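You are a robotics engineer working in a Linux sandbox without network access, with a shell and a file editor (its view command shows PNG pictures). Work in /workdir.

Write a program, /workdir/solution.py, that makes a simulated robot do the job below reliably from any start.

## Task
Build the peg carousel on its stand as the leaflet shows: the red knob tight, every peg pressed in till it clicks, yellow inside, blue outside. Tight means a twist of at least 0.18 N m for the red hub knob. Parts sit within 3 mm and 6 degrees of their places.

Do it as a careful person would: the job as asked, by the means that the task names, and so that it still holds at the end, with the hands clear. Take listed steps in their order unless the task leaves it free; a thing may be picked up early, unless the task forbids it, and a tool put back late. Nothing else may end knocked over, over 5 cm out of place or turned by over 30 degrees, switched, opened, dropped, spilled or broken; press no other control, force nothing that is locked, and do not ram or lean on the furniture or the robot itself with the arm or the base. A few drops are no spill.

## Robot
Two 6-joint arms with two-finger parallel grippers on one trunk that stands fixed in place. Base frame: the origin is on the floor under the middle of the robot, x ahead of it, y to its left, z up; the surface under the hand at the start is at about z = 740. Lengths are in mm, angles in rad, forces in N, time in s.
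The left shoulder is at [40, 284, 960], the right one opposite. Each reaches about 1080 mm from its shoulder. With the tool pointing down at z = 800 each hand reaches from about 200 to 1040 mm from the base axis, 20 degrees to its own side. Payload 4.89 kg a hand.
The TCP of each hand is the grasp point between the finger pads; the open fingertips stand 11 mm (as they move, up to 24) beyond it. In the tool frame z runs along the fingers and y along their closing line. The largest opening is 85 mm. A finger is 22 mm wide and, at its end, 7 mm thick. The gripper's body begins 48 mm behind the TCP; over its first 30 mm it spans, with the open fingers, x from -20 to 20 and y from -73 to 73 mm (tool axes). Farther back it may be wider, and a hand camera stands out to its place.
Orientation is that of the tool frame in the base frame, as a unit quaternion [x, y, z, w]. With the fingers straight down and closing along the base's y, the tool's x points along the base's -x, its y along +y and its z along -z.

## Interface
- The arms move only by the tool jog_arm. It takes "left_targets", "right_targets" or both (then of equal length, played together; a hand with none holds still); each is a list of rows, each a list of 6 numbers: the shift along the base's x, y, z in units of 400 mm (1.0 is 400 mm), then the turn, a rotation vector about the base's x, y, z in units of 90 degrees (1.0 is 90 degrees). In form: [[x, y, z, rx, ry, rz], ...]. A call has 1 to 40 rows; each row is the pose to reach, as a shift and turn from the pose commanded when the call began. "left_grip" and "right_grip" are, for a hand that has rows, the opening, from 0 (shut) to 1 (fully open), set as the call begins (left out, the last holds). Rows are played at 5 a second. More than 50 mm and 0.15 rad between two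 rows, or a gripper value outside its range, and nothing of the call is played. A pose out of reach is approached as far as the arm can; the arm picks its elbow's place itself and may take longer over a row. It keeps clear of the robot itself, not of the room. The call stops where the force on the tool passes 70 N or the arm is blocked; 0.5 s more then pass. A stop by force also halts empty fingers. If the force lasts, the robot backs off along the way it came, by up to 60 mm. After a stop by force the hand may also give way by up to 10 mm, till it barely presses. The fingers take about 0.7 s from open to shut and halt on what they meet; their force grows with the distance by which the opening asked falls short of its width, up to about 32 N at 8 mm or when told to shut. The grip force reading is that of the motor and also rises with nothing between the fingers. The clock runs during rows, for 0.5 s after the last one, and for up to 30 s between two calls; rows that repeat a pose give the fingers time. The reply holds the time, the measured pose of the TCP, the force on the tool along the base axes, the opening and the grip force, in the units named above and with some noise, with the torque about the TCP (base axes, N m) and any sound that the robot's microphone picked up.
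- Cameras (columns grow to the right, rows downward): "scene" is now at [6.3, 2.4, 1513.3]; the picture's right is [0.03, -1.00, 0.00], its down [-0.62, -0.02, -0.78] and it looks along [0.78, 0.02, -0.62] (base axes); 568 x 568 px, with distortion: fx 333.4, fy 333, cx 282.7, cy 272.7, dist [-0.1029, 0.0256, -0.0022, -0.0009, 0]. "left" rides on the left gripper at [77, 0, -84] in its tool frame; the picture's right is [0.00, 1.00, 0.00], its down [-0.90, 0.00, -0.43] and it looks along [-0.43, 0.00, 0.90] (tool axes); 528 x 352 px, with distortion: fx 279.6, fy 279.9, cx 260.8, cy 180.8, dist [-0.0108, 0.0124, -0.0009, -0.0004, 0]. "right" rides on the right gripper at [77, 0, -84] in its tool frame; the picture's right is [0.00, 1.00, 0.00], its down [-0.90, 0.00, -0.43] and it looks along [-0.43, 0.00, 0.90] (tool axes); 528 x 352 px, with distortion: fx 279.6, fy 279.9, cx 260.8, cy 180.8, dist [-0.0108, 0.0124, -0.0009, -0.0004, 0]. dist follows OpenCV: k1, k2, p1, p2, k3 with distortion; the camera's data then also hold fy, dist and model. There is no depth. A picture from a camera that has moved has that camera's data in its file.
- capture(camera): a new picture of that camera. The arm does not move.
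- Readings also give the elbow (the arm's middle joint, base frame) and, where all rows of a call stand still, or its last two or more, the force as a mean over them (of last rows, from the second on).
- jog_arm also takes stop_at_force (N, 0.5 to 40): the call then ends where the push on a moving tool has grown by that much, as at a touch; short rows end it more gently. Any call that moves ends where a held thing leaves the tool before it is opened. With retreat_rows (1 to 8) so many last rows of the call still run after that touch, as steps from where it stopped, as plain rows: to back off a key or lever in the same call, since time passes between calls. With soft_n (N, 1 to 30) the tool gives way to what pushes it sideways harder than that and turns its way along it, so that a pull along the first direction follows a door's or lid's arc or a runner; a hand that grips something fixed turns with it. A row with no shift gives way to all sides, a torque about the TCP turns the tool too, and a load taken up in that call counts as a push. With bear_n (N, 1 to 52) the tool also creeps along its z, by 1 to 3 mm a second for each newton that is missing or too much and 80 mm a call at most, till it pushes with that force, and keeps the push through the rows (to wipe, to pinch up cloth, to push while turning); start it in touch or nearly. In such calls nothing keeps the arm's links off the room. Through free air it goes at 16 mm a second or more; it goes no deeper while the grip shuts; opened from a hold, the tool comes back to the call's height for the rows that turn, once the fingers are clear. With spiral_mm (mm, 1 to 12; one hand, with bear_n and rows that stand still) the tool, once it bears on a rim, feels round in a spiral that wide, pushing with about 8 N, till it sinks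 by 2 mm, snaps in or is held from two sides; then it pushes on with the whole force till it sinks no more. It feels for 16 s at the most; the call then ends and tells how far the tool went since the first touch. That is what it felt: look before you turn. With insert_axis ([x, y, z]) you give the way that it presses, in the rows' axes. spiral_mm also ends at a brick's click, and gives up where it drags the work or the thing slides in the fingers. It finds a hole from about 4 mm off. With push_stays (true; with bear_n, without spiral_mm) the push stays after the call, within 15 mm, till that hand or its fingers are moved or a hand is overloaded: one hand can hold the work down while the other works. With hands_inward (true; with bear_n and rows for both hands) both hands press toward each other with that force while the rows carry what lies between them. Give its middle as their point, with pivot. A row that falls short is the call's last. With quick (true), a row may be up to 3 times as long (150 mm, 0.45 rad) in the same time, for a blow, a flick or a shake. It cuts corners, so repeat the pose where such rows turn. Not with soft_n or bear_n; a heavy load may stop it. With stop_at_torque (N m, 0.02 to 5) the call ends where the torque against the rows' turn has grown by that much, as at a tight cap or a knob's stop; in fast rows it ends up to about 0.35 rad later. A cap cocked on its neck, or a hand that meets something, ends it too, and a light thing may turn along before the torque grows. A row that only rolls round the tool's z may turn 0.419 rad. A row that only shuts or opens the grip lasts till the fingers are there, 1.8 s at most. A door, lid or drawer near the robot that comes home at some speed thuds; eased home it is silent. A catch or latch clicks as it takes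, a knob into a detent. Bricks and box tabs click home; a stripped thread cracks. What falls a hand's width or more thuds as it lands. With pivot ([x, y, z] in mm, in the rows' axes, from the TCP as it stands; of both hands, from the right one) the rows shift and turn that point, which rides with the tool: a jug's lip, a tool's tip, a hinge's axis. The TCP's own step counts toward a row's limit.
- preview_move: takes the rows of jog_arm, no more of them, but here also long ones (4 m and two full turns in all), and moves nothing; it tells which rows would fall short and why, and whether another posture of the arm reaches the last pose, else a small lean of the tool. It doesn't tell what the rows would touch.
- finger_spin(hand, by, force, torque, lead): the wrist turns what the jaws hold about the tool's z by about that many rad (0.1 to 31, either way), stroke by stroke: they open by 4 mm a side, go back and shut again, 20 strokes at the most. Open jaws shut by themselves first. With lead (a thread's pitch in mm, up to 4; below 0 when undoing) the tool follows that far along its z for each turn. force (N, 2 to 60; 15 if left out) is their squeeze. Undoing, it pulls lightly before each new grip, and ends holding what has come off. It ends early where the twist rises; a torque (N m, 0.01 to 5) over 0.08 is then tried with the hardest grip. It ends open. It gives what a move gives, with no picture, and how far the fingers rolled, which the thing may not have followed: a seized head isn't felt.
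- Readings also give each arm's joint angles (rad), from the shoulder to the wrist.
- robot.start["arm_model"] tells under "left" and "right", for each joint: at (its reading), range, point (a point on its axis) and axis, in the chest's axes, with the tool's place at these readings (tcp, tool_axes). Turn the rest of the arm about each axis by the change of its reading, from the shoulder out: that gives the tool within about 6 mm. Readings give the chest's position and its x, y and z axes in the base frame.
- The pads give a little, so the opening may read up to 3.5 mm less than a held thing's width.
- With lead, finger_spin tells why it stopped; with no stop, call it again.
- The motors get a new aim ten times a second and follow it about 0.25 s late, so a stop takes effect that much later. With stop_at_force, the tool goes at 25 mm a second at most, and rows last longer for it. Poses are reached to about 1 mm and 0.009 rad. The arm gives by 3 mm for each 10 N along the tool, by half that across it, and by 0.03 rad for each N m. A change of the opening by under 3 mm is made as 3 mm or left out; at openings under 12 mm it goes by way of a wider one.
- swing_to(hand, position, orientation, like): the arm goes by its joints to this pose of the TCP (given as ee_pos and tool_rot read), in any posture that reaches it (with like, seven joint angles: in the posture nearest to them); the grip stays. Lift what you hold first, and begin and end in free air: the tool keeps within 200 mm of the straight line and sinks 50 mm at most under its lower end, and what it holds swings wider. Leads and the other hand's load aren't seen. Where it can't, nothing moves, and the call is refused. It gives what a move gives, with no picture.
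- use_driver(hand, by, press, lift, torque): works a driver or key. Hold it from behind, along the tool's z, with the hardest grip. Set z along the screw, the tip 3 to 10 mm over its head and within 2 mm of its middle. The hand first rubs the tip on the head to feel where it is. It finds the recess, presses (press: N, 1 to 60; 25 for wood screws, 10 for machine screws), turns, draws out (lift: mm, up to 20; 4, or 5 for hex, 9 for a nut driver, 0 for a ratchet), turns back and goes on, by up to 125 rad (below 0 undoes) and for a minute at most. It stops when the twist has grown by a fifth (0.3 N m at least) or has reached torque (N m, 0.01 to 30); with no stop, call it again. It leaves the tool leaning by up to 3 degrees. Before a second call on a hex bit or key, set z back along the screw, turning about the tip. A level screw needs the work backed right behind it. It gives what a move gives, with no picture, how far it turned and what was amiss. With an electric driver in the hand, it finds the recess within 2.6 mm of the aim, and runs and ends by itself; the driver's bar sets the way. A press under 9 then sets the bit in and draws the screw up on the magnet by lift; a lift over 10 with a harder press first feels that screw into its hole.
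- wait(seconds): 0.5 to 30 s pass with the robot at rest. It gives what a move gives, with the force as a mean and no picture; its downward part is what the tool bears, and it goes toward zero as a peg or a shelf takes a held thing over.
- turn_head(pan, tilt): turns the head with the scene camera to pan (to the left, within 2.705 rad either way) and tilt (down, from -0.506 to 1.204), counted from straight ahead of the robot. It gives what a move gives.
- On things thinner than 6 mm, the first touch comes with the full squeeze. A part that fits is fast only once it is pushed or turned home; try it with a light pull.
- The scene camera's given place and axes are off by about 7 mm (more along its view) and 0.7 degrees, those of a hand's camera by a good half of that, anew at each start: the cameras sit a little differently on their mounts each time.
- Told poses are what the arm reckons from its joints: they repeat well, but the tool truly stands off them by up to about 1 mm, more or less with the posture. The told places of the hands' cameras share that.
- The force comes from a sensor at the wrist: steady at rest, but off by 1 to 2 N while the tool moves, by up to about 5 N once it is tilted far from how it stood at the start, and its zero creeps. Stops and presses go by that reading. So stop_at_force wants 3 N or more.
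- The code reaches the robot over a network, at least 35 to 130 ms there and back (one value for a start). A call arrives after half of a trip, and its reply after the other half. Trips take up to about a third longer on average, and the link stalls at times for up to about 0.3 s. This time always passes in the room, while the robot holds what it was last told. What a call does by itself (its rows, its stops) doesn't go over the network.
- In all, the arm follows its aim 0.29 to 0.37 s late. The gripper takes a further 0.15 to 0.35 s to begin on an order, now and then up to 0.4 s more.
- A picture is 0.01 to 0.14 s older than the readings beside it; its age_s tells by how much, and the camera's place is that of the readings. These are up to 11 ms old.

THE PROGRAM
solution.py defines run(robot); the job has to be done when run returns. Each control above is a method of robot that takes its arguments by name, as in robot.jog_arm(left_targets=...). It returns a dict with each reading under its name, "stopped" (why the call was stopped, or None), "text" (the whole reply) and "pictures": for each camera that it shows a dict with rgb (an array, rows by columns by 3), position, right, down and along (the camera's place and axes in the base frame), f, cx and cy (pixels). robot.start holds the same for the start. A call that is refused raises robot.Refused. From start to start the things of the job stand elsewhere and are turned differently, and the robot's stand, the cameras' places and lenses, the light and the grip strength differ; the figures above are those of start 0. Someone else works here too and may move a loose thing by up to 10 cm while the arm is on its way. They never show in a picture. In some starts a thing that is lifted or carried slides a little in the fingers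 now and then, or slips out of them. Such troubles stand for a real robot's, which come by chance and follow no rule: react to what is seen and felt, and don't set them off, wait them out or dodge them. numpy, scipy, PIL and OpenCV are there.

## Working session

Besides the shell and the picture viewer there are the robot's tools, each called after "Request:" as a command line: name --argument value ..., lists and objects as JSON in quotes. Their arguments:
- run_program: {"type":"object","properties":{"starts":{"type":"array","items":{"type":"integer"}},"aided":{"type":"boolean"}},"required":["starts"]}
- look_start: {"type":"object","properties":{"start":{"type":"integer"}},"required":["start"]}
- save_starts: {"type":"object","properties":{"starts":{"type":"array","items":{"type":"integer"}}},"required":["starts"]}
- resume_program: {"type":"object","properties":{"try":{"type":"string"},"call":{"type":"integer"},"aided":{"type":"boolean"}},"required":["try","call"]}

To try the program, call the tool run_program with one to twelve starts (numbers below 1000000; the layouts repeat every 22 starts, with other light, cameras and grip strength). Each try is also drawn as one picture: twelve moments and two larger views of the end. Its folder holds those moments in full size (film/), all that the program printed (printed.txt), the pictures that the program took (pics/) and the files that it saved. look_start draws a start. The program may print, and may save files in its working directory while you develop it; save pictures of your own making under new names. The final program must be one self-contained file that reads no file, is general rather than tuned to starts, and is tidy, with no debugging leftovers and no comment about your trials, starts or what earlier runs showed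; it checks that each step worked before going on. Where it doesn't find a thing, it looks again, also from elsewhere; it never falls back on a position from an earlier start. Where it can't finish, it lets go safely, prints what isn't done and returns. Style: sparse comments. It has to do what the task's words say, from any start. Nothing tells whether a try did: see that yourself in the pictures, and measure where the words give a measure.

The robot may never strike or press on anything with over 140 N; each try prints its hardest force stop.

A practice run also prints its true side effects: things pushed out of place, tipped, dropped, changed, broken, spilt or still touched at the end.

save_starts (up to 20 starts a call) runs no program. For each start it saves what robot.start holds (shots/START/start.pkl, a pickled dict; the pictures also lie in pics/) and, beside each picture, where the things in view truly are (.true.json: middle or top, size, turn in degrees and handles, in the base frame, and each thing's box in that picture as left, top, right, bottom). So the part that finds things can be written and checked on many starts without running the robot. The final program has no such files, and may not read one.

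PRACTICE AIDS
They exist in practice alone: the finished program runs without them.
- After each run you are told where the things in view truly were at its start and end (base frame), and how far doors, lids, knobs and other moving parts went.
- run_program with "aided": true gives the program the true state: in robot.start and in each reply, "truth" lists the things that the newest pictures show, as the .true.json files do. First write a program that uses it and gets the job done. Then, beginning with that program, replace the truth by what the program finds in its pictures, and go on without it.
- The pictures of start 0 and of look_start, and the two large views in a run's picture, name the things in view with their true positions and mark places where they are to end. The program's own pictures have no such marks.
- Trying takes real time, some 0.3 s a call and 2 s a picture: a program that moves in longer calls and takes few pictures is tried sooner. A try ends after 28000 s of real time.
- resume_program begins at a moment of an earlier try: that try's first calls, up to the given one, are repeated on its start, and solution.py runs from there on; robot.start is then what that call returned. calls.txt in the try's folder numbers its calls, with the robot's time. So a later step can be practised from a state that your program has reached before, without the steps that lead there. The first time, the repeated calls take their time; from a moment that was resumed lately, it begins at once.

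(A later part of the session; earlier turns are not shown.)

Request:
run_program --starts '[1,2,3,5,7,8,9,12,14,16,18,19]'

```text
start 1: the program ran to its end; ended at 69 s after 50 calls; force stops 0; side effects: none; picture: runs/006_start1/film.png
truly, at the start (base frame, mm): carousel arm middle [734.0, 76.0, 748.0], turned -85.0 degrees; carousel arm middle [820.0, 138.0, 748.0], turned -103.0 degrees; carousel arm middle [849.0, 116.0, 748.0], turned -102.0 degrees; carousel arm middle [890.0, 99.0, 748.0], turned -102.0 degrees; carousel arm middle [1023.0, 35.0, 748.0], turned -115.0 degrees; carousel arm middle [962.0, 112.0, 748.0], turned -97.0 degrees; locking disc middle [975.0, -470.0, 748.0], turned -79.0 degrees; red hub knob middle [818.0, -499.0, 749.0], turned -85.0 degrees; yellow swivel peg middle [583.0, -440.0, 784.0], turned -78.0 degrees; yellow swivel peg middle [674.0, -580.0, 784.0], turned -78.0 degrees; yellow swivel peg middle [711.0, -466.0, 784.0], turned -78.0 degrees; yellow swivel peg middle [604.0, -542.0, 784.0], turned -78.0 degrees; yellow swivel peg middle [641.0, -428.0, 784.0], turned -78.0 degrees; yellow swivel peg middle [733.0, -568.0, 784.0], turned -78.0 degrees; blue swivel peg middle [652.0, -479.0, 784.0], turned -78.0 degrees; blue swivel peg middle [593.0, -491.0, 784.0], turned -78.0 degrees
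truly, at the end (base frame, mm): carousel arm middle [734.0, 76.0, 748.0], turned -85.0 degrees; carousel arm middle [820.0, 138.0, 748.0], turned -103.0 degrees; carousel arm middle [849.0, 116.0, 748.0], turned -102.0 degrees; carousel arm middle [890.0, 99.0, 748.0], turned -102.0 degrees; carousel arm middle [1023.0, 35.0, 748.0], turned -115.0 degrees; carousel arm middle [962.0, 112.0, 748.0], turned -97.0 degrees; locking disc middle [975.0, -470.0, 748.0], turned -79.0 degrees; red hub knob middle [818.0, -499.0, 749.0], turned -85.0 degrees; yellow swivel peg middle [583.0, -440.0, 784.0], turned -78.0 degrees; yellow swivel peg middle [711.0, -466.0, 784.0], turned -78.0 degrees; yellow swivel peg middle [641.0, -428.0, 784.0], turned -78.0 degrees; yellow swivel peg middle [733.0, -568.0, 784.0], turned -78.0 degrees; blue swivel peg middle [652.0, -479.0, 784.0], turned -78.0 degrees; blue swivel peg middle [593.0, -491.0, 784.0], turned -78.0 degrees; blue swivel peg middle [722.0, -517.0, 784.0], turned -78.0 degrees; blue swivel peg middle [663.0, -529.0, 784.0], turned -78.0 degrees
 0.65] [ 0.01 -0.1  -0.04] dq [ 0.05 -3.23  4.61  3.22 -0.28  0.65] None []
 right d [ -7.66   9.54 -87.08] err [0.01 0.06 0.33] [-0.12  0.19 -0.06] dq [ 0.49  2.98 -6.79 -7.48  1.32  1.79] None []
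 right d [ 0.81 12.2  87.08] err [-0.29 -0.04  0.25] [-0.03 -0.07 -0.01] dq [ 0.23 -2.53  4.35  2.82  0.65  0.48] None []
 right d [-15.66   5.4  -69.68] err [-0.83 -0.65  0.03] [ 0.04  0.01 -0.16] dq [-0.72 -2.21  3.38  0.42 -0.63  2.26] None []
 right d [-150.8  -276.67   11.59] err [-0.23  0.03  0.44] [-0.1   0.17 -0.  ] dq [ 0.77  0.85 -2.44 -4.18  1.94  1.56] None []
 right d [136.22 -32.66   0.  ] err [-0.26  0.19  0.04] [-0.21  0.06  0.17] dq [ 1.57 -0.24  0.46  0.04  4.09 -0.09] None []
 right d [ 99.2  -28.54  -0.99] err [-0.26 -0.27  0.43] [ 0.03 -0.24  0.  ] dq [-0.83 -6.07 11.06  8.86 -1.39 -1.14] None []
tiny right d [0. 0. 0.] err [-0.36 -0.27  0.23] [ 0.03 -0.12  0.  ] dq [-0.74 -4.12  7.57  5.37 -0.99 -1.  ] None []
tiny right d [0. 0. 0.] err [-0.36 -0.27  0.23] [ 0.03 -0.12  0.  ] dq [-0.74 -4.12  7.57  5.37 -0.99 -1.  ] None []
tiny right d [0.3 0.  0. ] err [-0.66 -0.27  0.13] [ 0.03 -0.12  0.  ] dq [-0.83 -5.63 10.71  7.   -0.97 -1.09] None []
tiny right d [0.3 0.  0. ] err [-0.96 -0.27  0.23] [ 0.03 -0.12  0.  ] dq [-0.92 -7.08 13.23  8.08 -0.96 -1.18] None []
tiny right d [-0.3  0.   0. ] err [-0.66 -0.27  0.23] [ 0.03 -0.12  0.  ] dq [-0.83 -5.6  10.39  6.72 -0.97 -1.09] None []
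tiny right d [-0.3  0.   0. ] err [-0.36 -0.27  0.13] [ 0.03 -0.12  0.  ] dq [-0.74 -4.16  7.88  5.65 -0.99 -1.  ] None []
tiny right d [0.  0.5 0. ] err [-0.36 -0.77  0.13] [ 0.03 -0.12  0.  ] dq [-1.31 -3.9   7.39  5.43 -0.89 -1.56] None []
tiny right d [0.  0.5 0. ] err [ 0.04 -0.27  0.13] [ 0.03 -0.12  0.  ] dq [-0.61 -2.21  4.17  3.88 -1.01 -0.88] None []
tiny right d [ 0.  -0.5  0. ] err [0.04 0.13 0.13] [ 0.03 -0.12  0.  ] dq [-0.16 -2.42  4.56  4.05 -1.09 -0.43] None []
tiny right d [ 0.  -0.5  0. ] err [-0.06 -0.27  0.13] [ 0.04 -0.12  0.12] dq [-0.6  -2.69  5.09  4.33 -0.84 -2.85] None []
tiny right d [ 0.  0. -5.] err [-0.46 -0.27  0.13] [ 0.03 -0.12  0.  ] dq [-0.77 -4.52  8.57  5.97 -0.98 -1.03] None []
tiny right d [ 0.  0. -5.] err [-0.46 -0.47  0.43] [ 0.03 -0.12  0.  ] dq [-1.   -4.26  7.3   4.97 -0.95 -1.25] None []
tiny right d [0. 0. 5.] err [-0.56 -0.37  0.33] [ 0.03 -0.12  0.  ] dq [-0.91 -4.89  8.77  5.81 -0.96 -1.17] None []
tiny right d [0. 0. 0.] err [-0.46 -0.37  0.43] [ 0.03 -0.12  0.  ] dq [-0.88 -4.4   7.57  5.1  -0.96 -1.14] None []

start 2: the program ran to its end; ended at 70 s after 49 calls; force stops 0; side effects: none; picture: runs/006_start2/film.png
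truly, at the start (base frame, mm): carousel arm middle [592.0, 419.0, 748.0], turned -79.0 degrees; carousel arm middle [673.0, 410.0, 748.0], turned -62.0 degrees; carousel arm middle [733.0, 463.0, 748.0], turned -82.0 degrees; carousel arm middle [769.0, 477.0, 748.0], turned -81.0 degrees; carousel arm middle [837.0, 399.0, 748.0], turned -73.0 degrees; carousel arm middle [871.0, 461.0, 748.0], turned -80.0 degrees; locking disc middle [1024.0, -47.0, 748.0], turned -54.0 degrees; red hub knob middle [1051.0, -196.0, 749.0], turned -109.0 degrees; yellow swivel peg middle [724.0, -84.0, 784.0], turned -88.0 degrees; yellow swivel peg middle [789.0, -238.0, 784.0], turned -88.0 degrees; yellow swivel peg middle [846.0, -132.0, 784.0], turned -88.0 degrees; yellow swivel peg middle [727.0, -188.0, 784.0], turned -88.0 degrees; yellow swivel peg middle [784.0, -82.0, 784.0], turned -88.0 degrees; yellow swivel peg middle [849.0, -236.0, 784.0], turned -88.0 degrees; blue swivel peg middle [786.0, -134.0, 784.0], turned -88.0 degrees; blue swivel peg middle [726.0, -136.0, 784.0], turned -88.0 degrees
truly, at the end (base frame, mm): carousel arm middle [592.0, 419.0, 748.0], turned -79.0 degrees; carousel arm middle [673.0, 410.0, 748.0], turned -62.0 degrees; carousel arm middle [733.0, 463.0, 748.0], turned -82.0 degrees; carousel arm middle [769.0, 477.0, 748.0], turned -81.0 degrees; carousel arm middle [837.0, 399.0, 748.0], turned -73.0 degrees; carousel arm middle [871.0, 461.0, 748.0], turned -80.0 degrees; locking disc middle [1024.0, -47.0, 748.0], turned -54.0 degrees; red hub knob middle [1051.0, -196.0, 749.0], turned -109.0 degrees; yellow swivel peg middle [724.0, -84.0, 784.0], turned -88.0 degrees; yellow swivel peg middle [789.0, -238.0, 784.0],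 turned -88.0 degrees; yellow swivel peg middle [846.0, -132.0, 784.0], turned -88.0 degrees; yellow swivel peg middle [727.0, -188.0, 784.0], turned -88.0 degrees; yellow swivel peg middle [784.0, -82.0, 784.0], turned -88.0 degrees; yellow swivel peg middle [849.0, -236.0, 784.0], turned -88.0 degrees; blue swivel peg middle [786.0, -134.0, 784.0], turned -88.0 degrees; blue swivel peg middle [726.0, -136.0, 784.0], turned -88.0 degrees
51.21] err [-0.13 -0.87  0.31] [-0.19  0.21 -0.16] dq [ -0.48   2.88  -7.89 -10.13   0.95   2.18] None []
 right d [ 56.31 -38.05 -73.27] err [-0.24 -0.33 -0.11] [-0.1   0.18 -0.26] dq [ 0.02  1.33 -3.5  -5.61  0.79  4.53] None []
 right d [ 20.54 -64.78  73.27] err [-0.08 -0.04  0.01] [-0.01  0.2  -0.01] dq [-0.33  3.31 -7.23 -7.29 -1.14 -0.11] None []
 right d [-43.05  74.5  -51.21] err [-0.03 -0.04  0.23] [-0.02  0.31  0.06] dq [ -0.78   4.39 -11.   -10.7   -2.97  -1.74] None []
 right d [  -0.16 -290.65   11.59] err [ 0.03 -0.19  0.14] [-0.08  0.12  0.04] dq [ 0.1   2.11 -4.26 -4.39  1.12 -0.31] None []
 right d [68.26 -0.41 -8.43] err [ 0.07  0.02 -0.53] [0.09 0.13 0.25] dq [-0.6   1.56 -1.95 -2.4  -1.98 -5.  ] None []
 right d [147.09  53.61   2.94] err [-0.51 -0.39 -0.17] [-0.03  0.03  0.  ] dq [-0.19 -2.05  4.2   1.6   0.29 -0.41] None []
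tiny right d [0. 0. 0.] err [-0.51 -0.39 -0.17] [0.08 0.02 0.03] dq [-0.71 -2.86  5.88  3.16 -1.79 -0.5 ] None []
tiny right d [0. 0. 0.] err [-0.51 -0.39 -0.17] [0.08 0.02 0.03] dq [-0.71 -2.86  5.88  3.16 -1.79 -0.5 ] None []
tiny right d [0.3 0.  0. ] err [ 0.79 -0.49  0.03] [0.08 0.02 0.03] dq [-1.19  1.85 -3.82 -1.73 -2.01 -0.94] None []
tiny right d [0.3 0.  0. ] err [ 0.39 -0.49 -0.17] [0.08 0.02 0.03] dq [-1.07  0.4  -0.49  0.13 -1.96 -0.83] None []
tiny right d [-0.3  0.   0. ] err [ 0.69 -0.49 -0.17] [0.08 0.02 0.03] dq [-1.16  1.55 -2.73 -0.94 -2.   -0.91] None []
tiny right d [-0.3  0.   0. ] err [-0.21 -0.19 -0.27] [0.08 0.02 0.03] dq [-0.56 -1.37  3.22  1.96 -1.73 -0.37] None []
tiny right d [0.  0.5 0. ] err [-0.31  0.01 -0.17] [ 0.11  0.01 -0.08] dq [-0.18 -1.22  2.57  1.12 -1.1   1.96] None []
tiny right d [0.  0.5 0. ] err [-0.31 -0.49 -0.27] [0.08 0.02 0.03] dq [-0.88 -2.23  4.91  2.86 -1.87 -0.65] None []
tiny right d [ 0.  -0.5  0. ] err [-0.31  0.01 -0.27] [0.08 0.02 0.03] dq [-0.31 -1.45  3.35  1.97 -1.61 -0.13] None []
tiny right d [ 0.  -0.5  0. ] err [-0.31 -0.69 -0.17] [0.08 0.02 0.03] dq [-1.1  -2.57  5.33  2.98 -1.97 -0.86] None []
tiny right d [ 0.  0. -5.] err [-0.11 -0.59 -0.57] [0.08 0.02 0.03] dq [-1.05 -1.43  4.14  2.92 -1.95 -0.81] None []
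tiny right d [ 0.  0. -5.] err [-0.11 -0.69 -0.17] [0.08 0.02 0.03] dq [-1.16 -1.76  3.75  2.23 -2.   -0.91] None []
tiny right d [0. 0. 5.] err [-0.21 -0.59 -0.27] [0.08 0.02 0.03] dq [-1.02 -1.95  4.39  2.64 -1.93 -0.78] None []
tiny right d [0. 0. 0.] err [-0.11 -0.59 -0.17] [0.08 0.02 0.03] dq [-1.05 -1.63  3.49  2.08 -1.95 -0.81] None []

start 3: the program ran to its end; ended at 68 s after 49 calls; force stops 0; side effects: none; picture: runs/006_start3/film.png
truly, at the start (base frame, mm): carousel arm middle [675.0, 180.0, 748.0], turned -128.0 degrees; carousel arm middle [776.0, 236.0, 748.0], turned -100.0 degrees; carousel arm middle [830.0, 253.0, 748.0], turned -90.0 degrees; carousel arm middle [874.0, 259.0, 748.0], turned -94.0 degrees; carousel arm middle [920.0, 307.0, 748.0], turned -96.0 degrees; carousel arm middle [1041.0, 225.0, 748.0], turned -102.0 degrees; locking disc middle [970.0, -241.0, 748.0], turned -107.0 degrees; red hub knob middle [1000.0, -347.0, 749.0], turned -115.0 degrees; yellow swivel peg middle [645.0, -264.0, 784.0], turned -55.0 degrees; yellow swivel peg middle [784.0, -357.0, 784.0], turned -55.0 degrees; yellow swivel peg middle [774.0, -238.0, 784.0], turned -55.0 degrees; yellow swivel peg middle [705.0, -349.0, 784.0], turned -55.0 degrees; yellow swivel peg middle [695.0, -230.0, 784.0], turned -55.0 degrees; yellow swivel peg middle [833.0, -323.0, 784.0], turned -55.0 degrees; blue swivel peg middle [724.0, -272.0, 784.0], turned -55.0 degrees; blue swivel peg middle [675.0, -307.0, 784.0], turned -55.0 degrees
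truly, at the end (base frame, mm): carousel arm middle [675.0, 180.0, 748.0], turned -128.0 degrees; carousel arm middle [776.0, 236.0, 748.0], turned -100.0 degrees; carousel arm middle [830.0, 253.0, 748.0], turned -90.0 degrees; carousel arm middle [874.0, 259.0, 748.0], turned -94.0 degrees; carousel arm middle [920.0, 307.0, 748.0], turned -96.0 degrees; carousel arm middle [1041.0, 225.0, 748.0], turned -102.0 degrees; locking disc middle [970.0, -241.0, 748.0], turned -107.0 degrees; red hub knob middle [1000.0, -347.0, 749.0], turned -115.0 degrees; yellow swivel peg middle [645.0, -264.0, 784.0], turned -55.0 degrees; yellow swivel peg middle [784.0, -357.0, 784.0], turned -55.0 degrees; yellow swivel peg middle [774.0, -238.0, 784.0], turned -55.0 degrees; yellow swivel peg middle [705.0, -349.0, 784.0], turned -55.0 degrees; yellow swivel peg middle [695.0, -230.0, 784.0], turned -55.0 degrees; yellow swivel peg middle [833.0, -323.0, 784.0], turned -55.0 degrees; blue swivel peg middle [724.0, -272.0, 784.0], turned -55.0 degrees; blue swivel peg middle [675.0, -307.0, 784.0], turned -55.0 degrees
 0.12] [-0.13 -0.09 -0.13] dq [ 0.07  0.85 -1.7  -0.22  2.76  2.36] None []
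 right d [ 36.24 -26.21 -81.23] err [-0.3  -0.03  0.15] [-0.05  0.22  0.15] dq [-0.01  2.29 -5.72 -7.42 -0.32 -2.55] None []
 right d [  0.52 -44.73  81.23] err [ 0.08 -0.51  0.22] [ 0.14 -0.18 -0.06] dq [-1.09 -4.33  8.31  7.65 -1.59 -0.02] None []
 right d [ -1.73  68.04 -63.11] err [0.01 0.35 0.83] [0.18 0.15 0.09] dq [-0.74  0.16 -3.32 -3.37 -4.13 -2.2 ] None []
 right d [ -92.51 -301.66   11.59] err [-0.08 -0.09  0.24] [-0.07  0.11 -0.05] dq [ 0.17  1.06 -2.42 -3.35  0.85  1.34] None []
 right d [103.11  -9.46  -0.99] err [ 0.21 -0.33 -0.37] [0.33 0.14 0.17] dq [-1.93  2.   -3.08 -3.57 -4.72 -5.72] None []
 right d [103.59  -7.46  -7.44] err [-0.28 -0.07 -0.73] [-0.11 -0.01  0.07] dq [ 0.46 -1.67  5.17  3.7   1.99 -0.76] None []
tiny right d [0. 0. 0.] err [-0.18  0.03 -0.43] [-0.11 -0.01  0.07] dq [ 0.58 -0.98  3.07  2.28  1.99 -0.64] None []
tiny right d [0. 0. 0.] err [-0.18  0.03 -0.43] [-0.11 -0.01  0.07] dq [ 0.58 -0.98  3.07  2.28  1.99 -0.64] None []
tiny right d [0.3 0.  0. ] err [ 0.22 -0.27 -0.13] [-0.11 -0.12  0.07] dq [ 0.2  -1.6   4.01  4.6   1.79 -1.02] None []
tiny right d [0.3 0.  0. ] err [-0.08 -0.27 -0.33] [-0.11 -0.01  0.07] dq [ 0.24 -0.61  2.08  1.67  1.99 -0.98] None []
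tiny right d [-0.3  0.   0. ] err [ 0.22 -0.27 -0.33] [-0.11 -0.01  0.07] dq [ 0.26  1.02 -1.08  0.14  1.99 -0.96] None []
tiny right d [-0.3  0.   0. ] err [-0.18  0.03 -0.33] [-0.11 -0.01  0.07] dq [ 0.58 -0.95  2.75  2.    1.99 -0.64] None []
tiny right d [0.  0.5 0. ] err [-0.28 -0.57 -0.23] [-0.11 -0.01  0.07] dq [-0.12 -1.8   4.15  2.54  1.99 -1.34] None []
tiny right d [0.  0.5 0. ] err [-0.18  0.03 -0.23] [-0.11 -0.01  0.07] dq [ 0.58 -0.92  2.43  1.71  1.99 -0.64] None []
tiny right d [ 0.  -0.5  0. ] err [-0.18 -0.67 -0.33] [-0.11 -0.01  0.07] dq [-0.23 -1.36  3.55  2.39  1.99 -1.45] None []
tiny right d [ 0.  -0.5  0. ] err [-0.18 -0.27 -0.23] [-0.11 -0.01  0.07] dq [ 0.24 -1.09  2.77  1.88  1.99 -0.99] None []
tiny right d [ 0.  0. -5.] err [-0.18 -0.17  0.17] [-0.11 -0.12  0.07] dq [ 0.3  -3.44  6.81  5.56  1.79 -0.93] None []
tiny right d [ 0.  0. -5.] err [-0.38 -0.17  0.57] [-0.11 -0.01  0.07] dq [ 0.34 -1.8   2.1   0.5   1.99 -0.88] None []
tiny right d [0. 0. 5.] err [-0.18 -0.17 -0.03] [-0.11 -0.12  0.07] dq [ 0.3  -3.49  7.42  6.12  1.79 -0.93] None []
tiny right d [0. 0. 0.] err [-0.08 -0.17  0.07] [-0.11 -0.01  0.07] dq [ 0.36 -0.39  0.63  0.45  1.99 -0.86] None []

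start 5: the program ran to its end; ended at 69 s after 49 calls; force stops 0; side effects: none; picture: runs/006_start5/film.png
truly, at the start (base frame, mm): carousel arm middle [594.0, 396.0, 748.0], turned -68.0 degrees; carousel arm middle [661.0, 415.0, 748.0], turned -58.0 degrees; carousel arm middle [719.0, 464.0, 748.0], turned -84.0 degrees; carousel arm middle [778.0, 469.0, 748.0], turned -79.0 degrees; carousel arm middle [924.0, 466.0, 748.0], turned -56.0 degrees; carousel arm middle [822.0, 533.0, 748.0], turned -60.0 degrees; locking disc middle [997.0, 14.0, 748.0], turned -75.0 degrees; red hub knob middle [1061.0, -83.0, 749.0], turned -69.0 degrees; yellow swivel peg middle [802.0, -71.0, 784.0], turned -102.0 degrees; yellow swivel peg middle [829.0, -236.0, 784.0], turned -102.0 degrees; yellow swivel peg middle [909.0, -146.0, 784.0], turned -102.0 degrees; yellow swivel peg middle [781.0, -172.0, 784.0], turned -102.0 degrees; yellow swivel peg middle [861.0, -83.0, 784.0], turned -102.0 degrees; yellow swivel peg middle [888.0, -248.0, 784.0], turned -102.0 degrees; blue swivel peg middle [850.0, -134.0, 784.0], turned -102.0 degrees; blue swivel peg middle [792.0, -122.0, 784.0], turned -102.0 degrees
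truly, at the end (base frame, mm): carousel arm middle [594.0, 396.0, 748.0], turned -68.0 degrees; carousel arm middle [661.0, 415.0, 748.0], turned -58.0 degrees; carousel arm middle [719.0, 464.0, 748.0], turned -84.0 degrees; carousel arm middle [778.0, 469.0, 748.0], turned -79.0 degrees; carousel arm middle [924.0, 466.0, 748.0], turned -56.0 degrees; carousel arm middle [822.0, 533.0, 748.0], turned -60.0 degrees; locking disc middle [997.0, 14.0, 748.0], turned -75.0 degrees; red hub knob middle [1061.0, -83.0, 749.0], turned -69.0 degrees; yellow swivel peg middle [802.0, -71.0, 784.0], turned -102.0 degrees; yellow swivel peg middle [829.0, -236.0, 784.0], turned -102.0 degrees; yellow swivel peg middle [909.0, -146.0, 784.0], turned -102.0 degrees; yellow swivel peg middle [861.0, -83.0, 784.0], turned -102.0 degrees; yellow swivel peg middle [888.0, -248.0, 784.0], turned -102.0 degrees; blue swivel peg middle [850.0, -134.0, 784.0], turned -102.0 degrees; blue swivel peg middle [792.0, -122.0, 784.0], turned -102.0 degrees; blue swivel peg middle [899.0, -197.0, 784.0], turned -102.0 degrees
09 -0.04  0.32] [-0.23  0.   -0.23] dq [ 1.15  2.78 -6.77 -7.85  4.2   4.51] None []
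 right d [ 86.31 -41.38 -56.06] err [0.1  0.04 0.19] [-0.01  0.01 -0.06] dq [ 0.04  0.79 -2.13 -1.62  0.21  1.  ] None []
 right d [ 22.53 -93.03  56.06] err [0.17 0.17 0.42] [ 0.2  -0.15 -0.01] dq [-0.54 -2.29  4.85  6.25 -2.47  0.02] None []
 right d [-76.49  76.69 -34.01] err [ 0.06 -0.12  0.73] [ 0.14 -0.22  0.01] dq [-0.05 -4.07  7.37  7.97  0.4  -0.34] None []
 right d [  45.62 -265.72   11.59] err [0.34 0.11 0.44] [-0.12 -0.06 -0.19] dq [ 0.33  1.47 -3.86 -2.06  0.91  4.21] None []
 right d [68.05  3.36 -8.43] err [ 0.19 -0.05 -0.13] [ 0.09  0.13 -0.11] dq [-0.71  1.8  -3.46 -3.62 -2.04  1.25] None []
 right d [161.33  13.99   2.94] err [-0.04  0.06  0.03] [0.03 0.1  0.06] dq [-0.21  1.73 -4.22 -4.54 -1.17 -0.86] None []
tiny right d [0. 0. 0.] err [-0.04  0.06  0.13] [-0.07  0.06  0.03] dq [ 0.28  1.26 -3.63 -3.71  0.88 -0.66] None []
tiny right d [0. 0. 0.] err [-0.04  0.06  0.13] [-0.07  0.06  0.03] dq [ 0.28  1.26 -3.63 -3.71  0.88 -0.66] None []
tiny right d [0.3 0.  0. ] err [-0.34  0.06  0.13] [-0.07  0.06  0.03] dq [ 0.31 -0.38 -0.36 -2.07  0.9  -0.63] None []
tiny right d [0.3 0.  0. ] err [0.16 0.66 0.03] [-0.07  0.06  0.03] dq [ 0.94  3.33 -7.44 -5.22  1.13 -0.01] None []
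tiny right d [-0.3  0.   0. ] err [0.36 0.56 0.13] [-0.07  0.06  0.03] dq [ 0.8   4.26 -9.56 -6.46  1.08 -0.14] None []
tiny right d [-0.3  0.   0. ] err [-0.24  0.16  0.13] [-0.07  0.06  0.03] dq [ 0.41  0.32 -1.74 -2.72  0.93 -0.53] None []
tiny right d [0.  0.5 0. ] err [-0.24 -0.34  0.03] [-0.07  0.06  0.03] dq [-0.16 -0.42 -0.06 -1.97  0.72 -1.09] None []
tiny right d [0.  0.5 0. ] err [ 0.06  0.36 -0.17] [-0.07  0.06  0.03] dq [ 0.61  2.3  -4.9  -3.83  1.01 -0.33] None []
tiny right d [ 0.  -0.5  0. ] err [0.06 0.56 0.03] [-0.07  0.06  0.03] dq [ 0.83  2.58 -5.96 -4.53  1.09 -0.11] None []
tiny right d [ 0.  -0.5  0. ] err [0.56 0.16 0.13] [-0.07  0.06  0.03] dq [  0.32   4.73 -10.54  -7.13   0.9   -0.61] None []
tiny right d [ 0.  0. -5.] err [ 0.56  0.36 -0.17] [-0.07  0.06  0.03] dq [  0.55   4.92 -10.12  -6.45   0.99  -0.39] None []
tiny right d [ 0.  0. -5.] err [0.56 0.26 0.13] [-0.07  0.06  0.03] dq [  0.44   4.59 -10.26  -6.95   0.94  -0.5 ] None []
tiny right d [0. 0. 5.] err [0.36 0.16 0.03] [-0.07  0.06  0.03] dq [ 0.34  3.51 -7.85 -5.66  0.91 -0.59] None []
tiny right d [0. 0. 0.] err [0.36 0.16 0.13] [-0.07  0.06  0.03] dq [ 0.34  3.5  -8.08 -5.9   0.91 -0.59] None []

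start 7: the program ran to its end; ended at 70 s after 49 calls; force stops 0; side effects: none; picture: runs/006_start7/film.png
truly, at the start (base frame, mm): carousel arm middle [705.0, 321.0, 748.0], turned -77.0 degrees; carousel arm middle [757.0, 344.0, 748.0], turned -85.0 degrees; carousel arm middle [800.0, 295.0, 748.0], turned -89.0 degrees; carousel arm middle [848.0, 395.0, 748.0], turned -84.0 degrees; carousel arm middle [1004.0, 261.0, 748.0], turned -81.0 degrees; carousel arm middle [920.0, 412.0, 748.0], turned -77.0 degrees; locking disc middle [994.0, -163.0, 748.0], turned -76.0 degrees; red hub knob middle [955.0, -317.0, 749.0], turned -88.0 degrees; yellow swivel peg middle [688.0, -181.0, 784.0], turned -59.0 degrees; yellow swivel peg middle [821.0, -282.0, 784.0], turned -59.0 degrees; yellow swivel peg middle [817.0, -162.0, 784.0], turned -59.0 degrees; yellow swivel peg middle [742.0, -269.0, 784.0], turned -59.0 degrees; yellow swivel peg middle [739.0, -149.0, 784.0], turned -59.0 degrees; yellow swivel peg middle [872.0, -251.0, 784.0], turned -59.0 degrees; blue swivel peg middle [766.0, -194.0, 784.0], turned -59.0 degrees; blue swivel peg middle [715.0, -225.0, 784.0], turned -59.0 degrees
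truly, at the end (base frame, mm): carousel arm middle [705.0, 321.0, 748.0], turned -77.0 degrees; carousel arm middle [757.0, 344.0, 748.0], turned -85.0 degrees; carousel arm middle [800.0, 295.0, 748.0], turned -89.0 degrees; carousel arm middle [848.0, 395.0, 748.0], turned -84.0 degrees; carousel arm middle [1004.0, 261.0, 748.0], turned -81.0 degrees; carousel arm middle [920.0, 412.0, 748.0], turned -77.0 degrees; locking disc middle [994.0, -163.0, 748.0], turned -76.0 degrees; red hub knob middle [955.0, -317.0, 749.0], turned -88.0 degrees; yellow swivel peg middle [688.0, -181.0, 784.0], turned -59.0 degrees; yellow swivel peg middle [821.0, -282.0, 784.0], turned -59.0 degrees; yellow swivel peg middle [817.0, -162.0, 784.0], turned -59.0 degrees; yellow swivel peg middle [742.0, -269.0, 784.0], turned -59.0 degrees; yellow swivel peg middle [739.0, -149.0, 784.0], turned -59.0 degrees; yellow swivel peg middle [872.0, -251.0, 784.0], turned -59.0 degrees; blue swivel peg middle [766.0, -194.0, 784.0], turned -59.0 degrees; blue swivel peg middle [715.0, -225.0, 784.0], turned -59.0 degrees
 [-0.06 -0.22 -0.05] dq [ 0.54 -3.34  6.46  5.88  2.9   1.11] None []
 right d [ 49.91 -44.59 -24.21] err [ 0.09 -0.2  -0.08] [-0.   -0.    0.01] dq [-0.25 -0.24  0.66  0.42  0.   -0.36] None []
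 right d [ 17.72 -64.53  24.21] err [-0.13 -0.07  0.21] [ 0.08 -0.11  0.14] dq [-0.32 -2.3   4.32  3.88 -0.98 -2.72] None []
 right d [-16.51 114.79 -56.84] err [-0.02 -0.46  0.15] [ 0.07 -0.14 -0.16] dq [-0.28 -3.5   7.17  5.08  0.59  2.76] None []
 right d [ -49.17 -325.31   17.21] err [-0.05 -0.45  0.14] [ 0.16 -0.01 -0.03] dq [-1.41 -1.23  1.76  1.06 -2.28 -1.84] None []
 right d [103.5    0.68  -0.99] err [-0.35  0.27  0.33] [ 0.09 -0.06 -0.21] dq [-0.24 -2.98  4.98  3.08 -2.03  3.1 ] None []
 right d [135.98 -26.71  -4.5 ] err [-0.14 -0.21  0.13] [-0.14  0.02  0.03] dq [ 0.29 -0.18 -0.8  -1.54  2.26 -0.91] None []
tiny right d [0. 0. 0.] err [-0.14 -0.11  0.13] [-0.11 -0.09  0.11] dq [ 0.15 -1.06  1.65  1.25  1.23 -2.44] None []
tiny right d [0. 0. 0.] err [-0.14 -0.11  0.13] [-0.11 -0.09  0.11] dq [ 0.15 -1.06  1.65  1.25  1.23 -2.44] None []
tiny right d [0.3 0.  0. ] err [-0.44 -0.11  0.13] [-0.11 -0.09  0.11] dq [ 0.12 -2.31  4.07  2.41  1.22 -2.47] None []
tiny right d [0.3 0.  0. ] err [0.46 0.09 0.03] [-0.11 -0.09  0.11] dq [ 0.45  1.55 -3.12 -0.77  1.31 -2.12] None []
tiny right d [-0.3  0.   0. ] err [-0.24 -0.01 -0.27] [-0.11 -0.09  0.11] dq [ 0.26 -1.31  3.17  2.58  1.26 -2.33] None []
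tiny right d [-0.3  0.   0. ] err [ 0.06 -0.01 -0.17] [-0.11 -0.09  0.11] dq [ 0.29 -0.09  0.57  1.2   1.27 -2.29] None []
tiny right d [0.  0.5 0. ] err [-0.04 -0.51 -0.07] [-0.11 -0.09  0.11] dq [-0.3  -0.71  1.45  1.17  1.11 -2.93] None []
tiny right d [0.  0.5 0. ] err [-0.04  0.09  0.13] [-0.11 -0.09  0.11] dq [ 0.4  -0.57  0.74  0.94  1.3  -2.18] None []
tiny right d [ 0.  -0.5  0. ] err [-0.04  0.49  0.23] [-0.11 -0.09  0.11] dq [ 0.86 -0.47  0.34  0.86  1.42 -1.68] None []
tiny right d [ 0.  -0.5  0. ] err [-0.14 -0.01 -0.07] [-0.11 -0.09  0.11] dq [ 0.27 -0.96  1.98  1.74  1.26 -2.31] None []
tiny right d [ 0.  0. -5.] err [-0.04  0.19 -0.37] [-0.11 -0.09  0.11] dq [ 0.51 -0.35  1.6   2.08  1.32 -2.05] None []
tiny right d [ 0.  0. -5.] err [ 0.06  0.29 -0.17] [-0.11 -0.09  0.11] dq [ 0.64  0.03  0.38  1.29  1.36 -1.92] None []
tiny right d [0. 0. 5.] err [-0.14  0.39 -0.07] [-0.11 -0.09  0.11] dq [ 0.74 -0.8   1.74  1.87  1.38 -1.81] None []
tiny right d [0. 0. 0.] err [-0.14  0.39 -0.17] [-0.11 -0.09  0.11] dq [ 0.74 -0.76  1.92  2.09  1.38 -1.81] None []

start 8: the program ran to its end; ended at 71 s after 45 calls; force stops 0; side effects: none; picture: runs/006_start8/film.png
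truly, at the start (base frame, mm): carousel arm middle [460.0, 513.0, 748.0], turned -56.0 degrees; carousel arm middle [484.0, 642.0, 748.0], turned -27.0 degrees; carousel arm middle [542.0, 696.0, 748.0], turned -57.0 degrees; carousel arm middle [568.0, 731.0, 748.0], turned -57.0 degrees; carousel arm middle [715.0, 732.0, 748.0], turned -55.0 degrees; carousel arm middle [671.0, 699.0, 748.0], turned -44.0 degrees; locking disc middle [924.0, 391.0, 748.0], turned -30.0 degrees; red hub knob middle [965.0, 266.0, 749.0], turned -37.0 degrees; yellow swivel peg middle [770.0, 180.0, 784.0], turned -52.0 degrees; yellow swivel peg middle [913.0, 95.0, 784.0], turned -52.0 degrees; yellow swivel peg middle [896.0, 214.0, 784.0], turned -52.0 degrees; yellow swivel peg middle [834.0, 99.0, 784.0], turned -52.0 degrees; yellow swivel peg middle [817.0, 218.0, 784.0], turned -52.0 degrees; yellow swivel peg middle [961.0, 132.0, 784.0], turned -52.0 degrees; blue swivel peg middle [849.0, 177.0, 784.0], turned -52.0 degrees; blue swivel peg middle [802.0, 140.0, 784.0], turned -52.0 degrees
truly, at the end (base frame, mm): carousel arm middle [460.0, 513.0, 748.0], turned -56.0 degrees; carousel arm middle [484.0, 642.0, 748.0], turned -27.0 degrees; carousel arm middle [542.0, 696.0, 748.0], turned -57.0 degrees; carousel arm middle [568.0, 731.0, 748.0], turned -57.0 degrees; carousel arm middle [715.0, 732.0, 748.0], turned -55.0 degrees; carousel arm middle [671.0, 699.0, 748.0], turned -44.0 degrees; locking disc middle [924.0, 391.0, 748.0], turned -30.0 degrees; red hub knob middle [965.0, 266.0, 749.0], turned -37.0 degrees; yellow swivel peg middle [770.0, 180.0, 784.0], turned -52.0 degrees; yellow swivel peg middle [913.0, 95.0, 784.0], turned -52.0 degrees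; yellow swivel peg middle [896.0, 214.0, 784.0], turned -52.0 degrees; yellow swivel peg middle [834.0, 99.0, 784.0], turned -52.0 degrees; yellow swivel peg middle [817.0, 218.0, 784.0], turned -52.0 degrees; yellow swivel peg middle [961.0, 132.0, 784.0], turned -52.0 degrees; blue swivel peg middle [849.0, 177.0, 784.0], turned -52.0 degrees; blue swivel peg middle [802.0, 140.0, 784.0], turned -52.0 degrees
] dq [ 0.95 -4.14  4.78  6.29  0.13  2.95] None []
no view
 right d [-239.58  584.64 -164.08] err [-0.08  0.11 -0.06] [ 0.2   0.24 -0.22] dq [-0.62  0.53 -2.99 -4.71 -3.5   6.  ] None []
 right d [120.58 -43.29   3.46] err [0.34 0.   0.48] [ 0.01 -0.09  0.04] dq [-0.13  0.03 -0.71  0.46  0.46 -1.17] None []
 right d [  76.08 -103.08   -3.46] err [ 0.66 -0.02 -0.06] [ 0.22  0.03 -0.29] dq [-0.92 -1.5   5.97  9.67 -2.64  6.1 ] None []
no view
 right d [   3.29 -153.71   17.27] err [-0.12  0.08  0.17] [-0.07 -0.15  0.03] dq [ 0.82 -1.45  2.74  2.9   2.33  0.29] None []
 right d [ 81.02 101.82  -8.87] err [ 0.55 -0.04 -0.17] [ 0.07  0.16 -0.02] dq [-0.93  1.56 -4.08 -4.34 -2.42  1.06] None []
 right d [ 46.   -31.63 -20.64] err [ 0.16 -0.4  -0.03] [0.02 0.03 0.08] dq [-0.8  -0.49  0.91  0.03 -1.49 -1.72] None []
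tiny right d [0. 0. 0.] err [ 0.06 -0.3   0.07] [-0.01  0.02  0.19] dq [-0.77 -0.54  0.65 -0.51 -1.94 -3.54] None []
tiny right d [0. 0. 0.] err [ 0.06 -0.3  -0.03] [-0.01  0.02  0.19] dq [-0.77 -0.49  0.8  -0.31 -1.94 -3.54] None []
tiny right d [0.3 0.  0. ] err [-0.24 -0.3  -0.03] [-0.01  0.02  0.19] dq [-0.61 -1.65  3.14  0.87 -1.86 -3.4 ] None []
tiny right d [0.3 0.  0. ] err [ 0.56 -0.1   0.07] [-0.01  0.02  0.19] dq [-0.84  2.03 -4.49 -3.09 -1.97 -3.6 ] None []
tiny right d [-0.3  0.   0. ] err [ 0.86 -0.1  -0.03] [-0.01  0.02  0.19] dq [-1.01  3.24 -6.68 -4.07 -2.05 -3.75] None []
tiny right d [-0.3  0.   0. ] err [-0.04 -0.4   0.17] [-0.01  0.02  0.19] dq [-0.82 -1.27  1.86 -0.04 -1.96 -3.58] None []
tiny right d [0.  0.5 0. ] err [-0.34 -0.    0.27] [-0.01  0.02  0.19] dq [-0.25 -1.3   1.67 -0.22 -1.68 -3.08] None []
tiny right d [0.  0.5 0. ] err [ 0.46  0.1  -0.23] [-0.01  0.02  0.19] dq [-0.59  2.38 -4.44 -2.66 -1.85 -3.38] None []
tiny right d [ 0.  -0.5  0. ] err [ 0.46  0.6  -0.33] [-0.01  0.02  0.19] dq [-0.08  3.93 -7.28 -3.92 -1.6  -2.94] None []
tiny right d [ 0.  -0.5  0. ] err [ 0.06 -0.6  -0.03] [-0.01  0.02  0.19] dq [-1.07 -1.37  2.58  0.56 -2.09 -3.8 ] None []
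tiny right d [ 0.  0. -5.] err [ 0.26 -0.4   0.17] [-0.01  0.02  0.19] dq [-0.98 -0.12 -0.45 -1.21 -2.04 -3.72] None []
tiny right d [ 0.  0. -5.] err [ 0.36 -0.6  -0.23] [-0.01  0.02  0.19] dq [-1.24 -0.1   0.53 -0.22 -2.17 -3.95] None []
tiny right d [0. 0. 5.] err [ 0.06 -0.5  -0.13] [-0.01  0.02  0.19] dq [-0.97 -1.01  2.11  0.46 -2.04 -3.72] None []
tiny right d [0. 0. 0.] err [ 0.16 -0.4  -0.03] [-0.01  0.02  0.19] dq [-0.93 -0.39  0.62 -0.41 -2.01 -3.68] None []

start 9: the program ran to its end; ended at 75 s after 49 calls; force stops 0; side effects: none; picture: runs/006_start9/film.png
truly, at the start (base frame, mm): carousel arm middle [743.0, 102.0, 748.0], turned -123.0 degrees; carousel arm middle [826.0, 125.0, 748.0], turned -90.0 degrees; carousel arm middle [887.0, 110.0, 748.0], turned -104.0 degrees; carousel arm middle [924.0, 107.0, 748.0], turned -103.0 degrees; carousel arm middle [948.0, 37.0, 748.0], turned -104.0 degrees; carousel arm middle [1013.0, 59.0, 748.0], turned -112.0 degrees; locking disc middle [899.0, -418.0, 748.0], turned -120.0 degrees; red hub knob middle [839.0, -563.0, 749.0], turned -95.0 degrees; yellow swivel peg middle [605.0, -434.0, 784.0], turned -74.0 degrees; yellow swivel peg middle [705.0, -568.0, 784.0], turned -74.0 degrees; yellow swivel peg middle [735.0, -451.0, 784.0], turned -74.0 degrees; yellow swivel peg middle [634.0, -534.0, 784.0], turned -74.0 degrees; yellow swivel peg middle [663.0, -417.0, 784.0], turned -74.0 degrees; blue swivel peg middle [677.0, -467.0, 784.0], turned -74.0 degrees; blue swivel peg middle [620.0, -484.0, 784.0], turned -74.0 degrees; blue swivel peg middle [749.0, -501.0, 784.0], turned -74.0 degrees
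truly, at the end (base frame, mm): carousel arm middle [743.0, 102.0, 748.0], turned -123.0 degrees; carousel arm middle [826.0, 125.0, 748.0], turned -90.0 degrees; carousel arm middle [887.0, 110.0, 748.0], turned -104.0 degrees; carousel arm middle [924.0, 107.0, 748.0], turned -103.0 degrees; carousel arm middle [948.0, 37.0, 748.0], turned -104.0 degrees; carousel arm middle [1013.0, 59.0, 748.0], turned -112.0 degrees; locking disc middle [899.0, -418.0, 748.0], turned -120.0 degrees; red hub knob middle [839.0, -563.0, 749.0], turned -95.0 degrees; yellow swivel peg middle [605.0, -434.0, 784.0], turned -74.0 degrees; yellow swivel peg middle [663.0, -417.0, 784.0], turned -74.0 degrees; yellow swivel peg middle [763.0, -551.0, 784.0], turned -74.0 degrees; blue swivel peg middle [749.0, -501.0, 784.0], turned -74.0 degrees; peg block middle [684.0, -492.0, 748.0], turned -74.0 degrees; carousel leaflet middle [1115.0, -360.0, 873.0], turned -98.0 degrees; carousel hub middle [827.0, -184.0, 814.0], turned -103.0 degrees
55 -1.24  0.3 ] [-0.25 -0.11 -0.  ] dq [-0.1  -3.83  6.05  3.72  4.56  0.55] None []
 right d [ 20.76  -8.85 -86.73] err [-0.01 -0.79 -0.17] [ 0.17  0.11 -0.29] dq [-2.09  0.11 -0.05 -1.51 -3.63  2.39] None []
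 right d [-12.33 -18.89  86.73] err [-0.27 -0.59  0.5 ] [-0.08  0.11 -0.16] dq [-0.43  0.9  -3.32 -4.91  0.89  2.41] None []
 right d [ -2.34  36.66 -69.32] err [ 0.16 -0.55  0.33] [ 0.22 -0.28 -0.01] dq [-1.49 -3.59  6.82  9.28 -2.66 -1.09] None []
 right d [-149.04 -278.09   11.59] err [-0.1   0.24  0.34] [-0.08  0.17  0.11] dq [ 1.21  1.29 -2.89 -4.18  2.1   0.02] None []
 right d [136.47 -31.59  -0.  ] err [-0.16 -0.17 -0.36] [-0.12 -0.05 -0.13] dq [ 0.03 -1.6   3.93  3.57  0.94  2.8 ] None []
 right d [ 63.13 -23.94  -8.43] err [-0.09 -0.04  0.17] [ 0.11 -0.01 -0.12] dq [-0.67 -0.27 -0.05 -0.76 -1.95  1.36] None []
tiny right d [0. 0. 0.] err [-0.19  0.06  0.37] [ 0.11 -0.01 -0.12] dq [-0.58 -0.69  0.18 -0.94 -1.95  1.44] None []
tiny right d [0. 0. 0.] err [-0.19  0.06  0.27] [ 0.11 -0.01 -0.12] dq [-0.58 -0.65  0.36 -0.72 -1.95  1.44] None []
tiny right d [0.3 0.  0. ] err [0.51 0.06 0.27] [ 0.11 -0.01 -0.12] dq [-0.35  1.47 -3.44 -2.4  -1.95  1.68] None []
tiny right d [0.3 0.  0. ] err [0.21 0.06 0.17] [ 0.11 -0.01 -0.12] dq [-0.45  0.6  -1.63 -1.46 -1.95  1.58] None []
tiny right d [-0.3  0.   0. ] err [0.51 0.06 0.17] [ 0.11 -0.01 -0.12] dq [-0.35  1.51 -3.26 -2.18 -1.95  1.68] None []
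tiny right d [-0.3  0.   0. ] err [0.81 0.06 0.17] [ 0.11 -0.01 -0.12] dq [-0.25  2.42 -4.89 -2.9  -1.95  1.78] None []
tiny right d [0.  0.5 0. ] err [ 0.81 -0.44  0.17] [ 0.11 -0.01 -0.12] dq [-0.85  2.57 -5.16 -3.02 -1.95  1.17] None []
tiny right d [0.  0.5 0. ] err [0.61 0.26 0.27] [ 0.11 -0.01 -0.12] dq [-0.07  1.71 -3.87 -2.59 -1.95  1.95] None []
tiny right d [ 0.  -0.5  0. ] err [0.61 0.76 0.27] [ 0.11 -0.01 -0.12] dq [ 0.53  1.55 -3.59 -2.47 -1.95  2.56] None []
tiny right d [ 0.  -0.5  0. ] err [-0.19  0.26  0.27] [ 0.11 -0.01 -0.12] dq [-0.34 -0.71  0.47 -0.67 -1.95  1.69] None []
tiny right d [ 0.  0. -5.] err [-0.39  0.06  0.07] [ 0.11 -0.01 -0.12] dq [-0.65 -1.16  1.8   0.21 -1.95  1.38] None []
tiny right d [ 0.  0. -5.] err [-0.09  0.06 -0.03] [ 0.11 -0.01 -0.12] dq [-0.55 -0.22  0.36 -0.28 -1.95  1.48] None []
tiny right d [0. 0. 5.] err [-0.49  0.06  0.07] [ 0.11 -0.01 -0.12] dq [-0.68 -1.46  2.34  0.45 -1.95  1.34] None []
tiny right d [0. 0. 0.] err [-0.39  0.06 -0.03] [ 0.11 -0.01 -0.12] dq [-0.65 -1.11  1.98  0.43 -1.95  1.38] None []

start 12: the program ran to its end; ended at 74 s after 49 calls; force stops 0; side effects: none; picture: runs/006_start12/film.png
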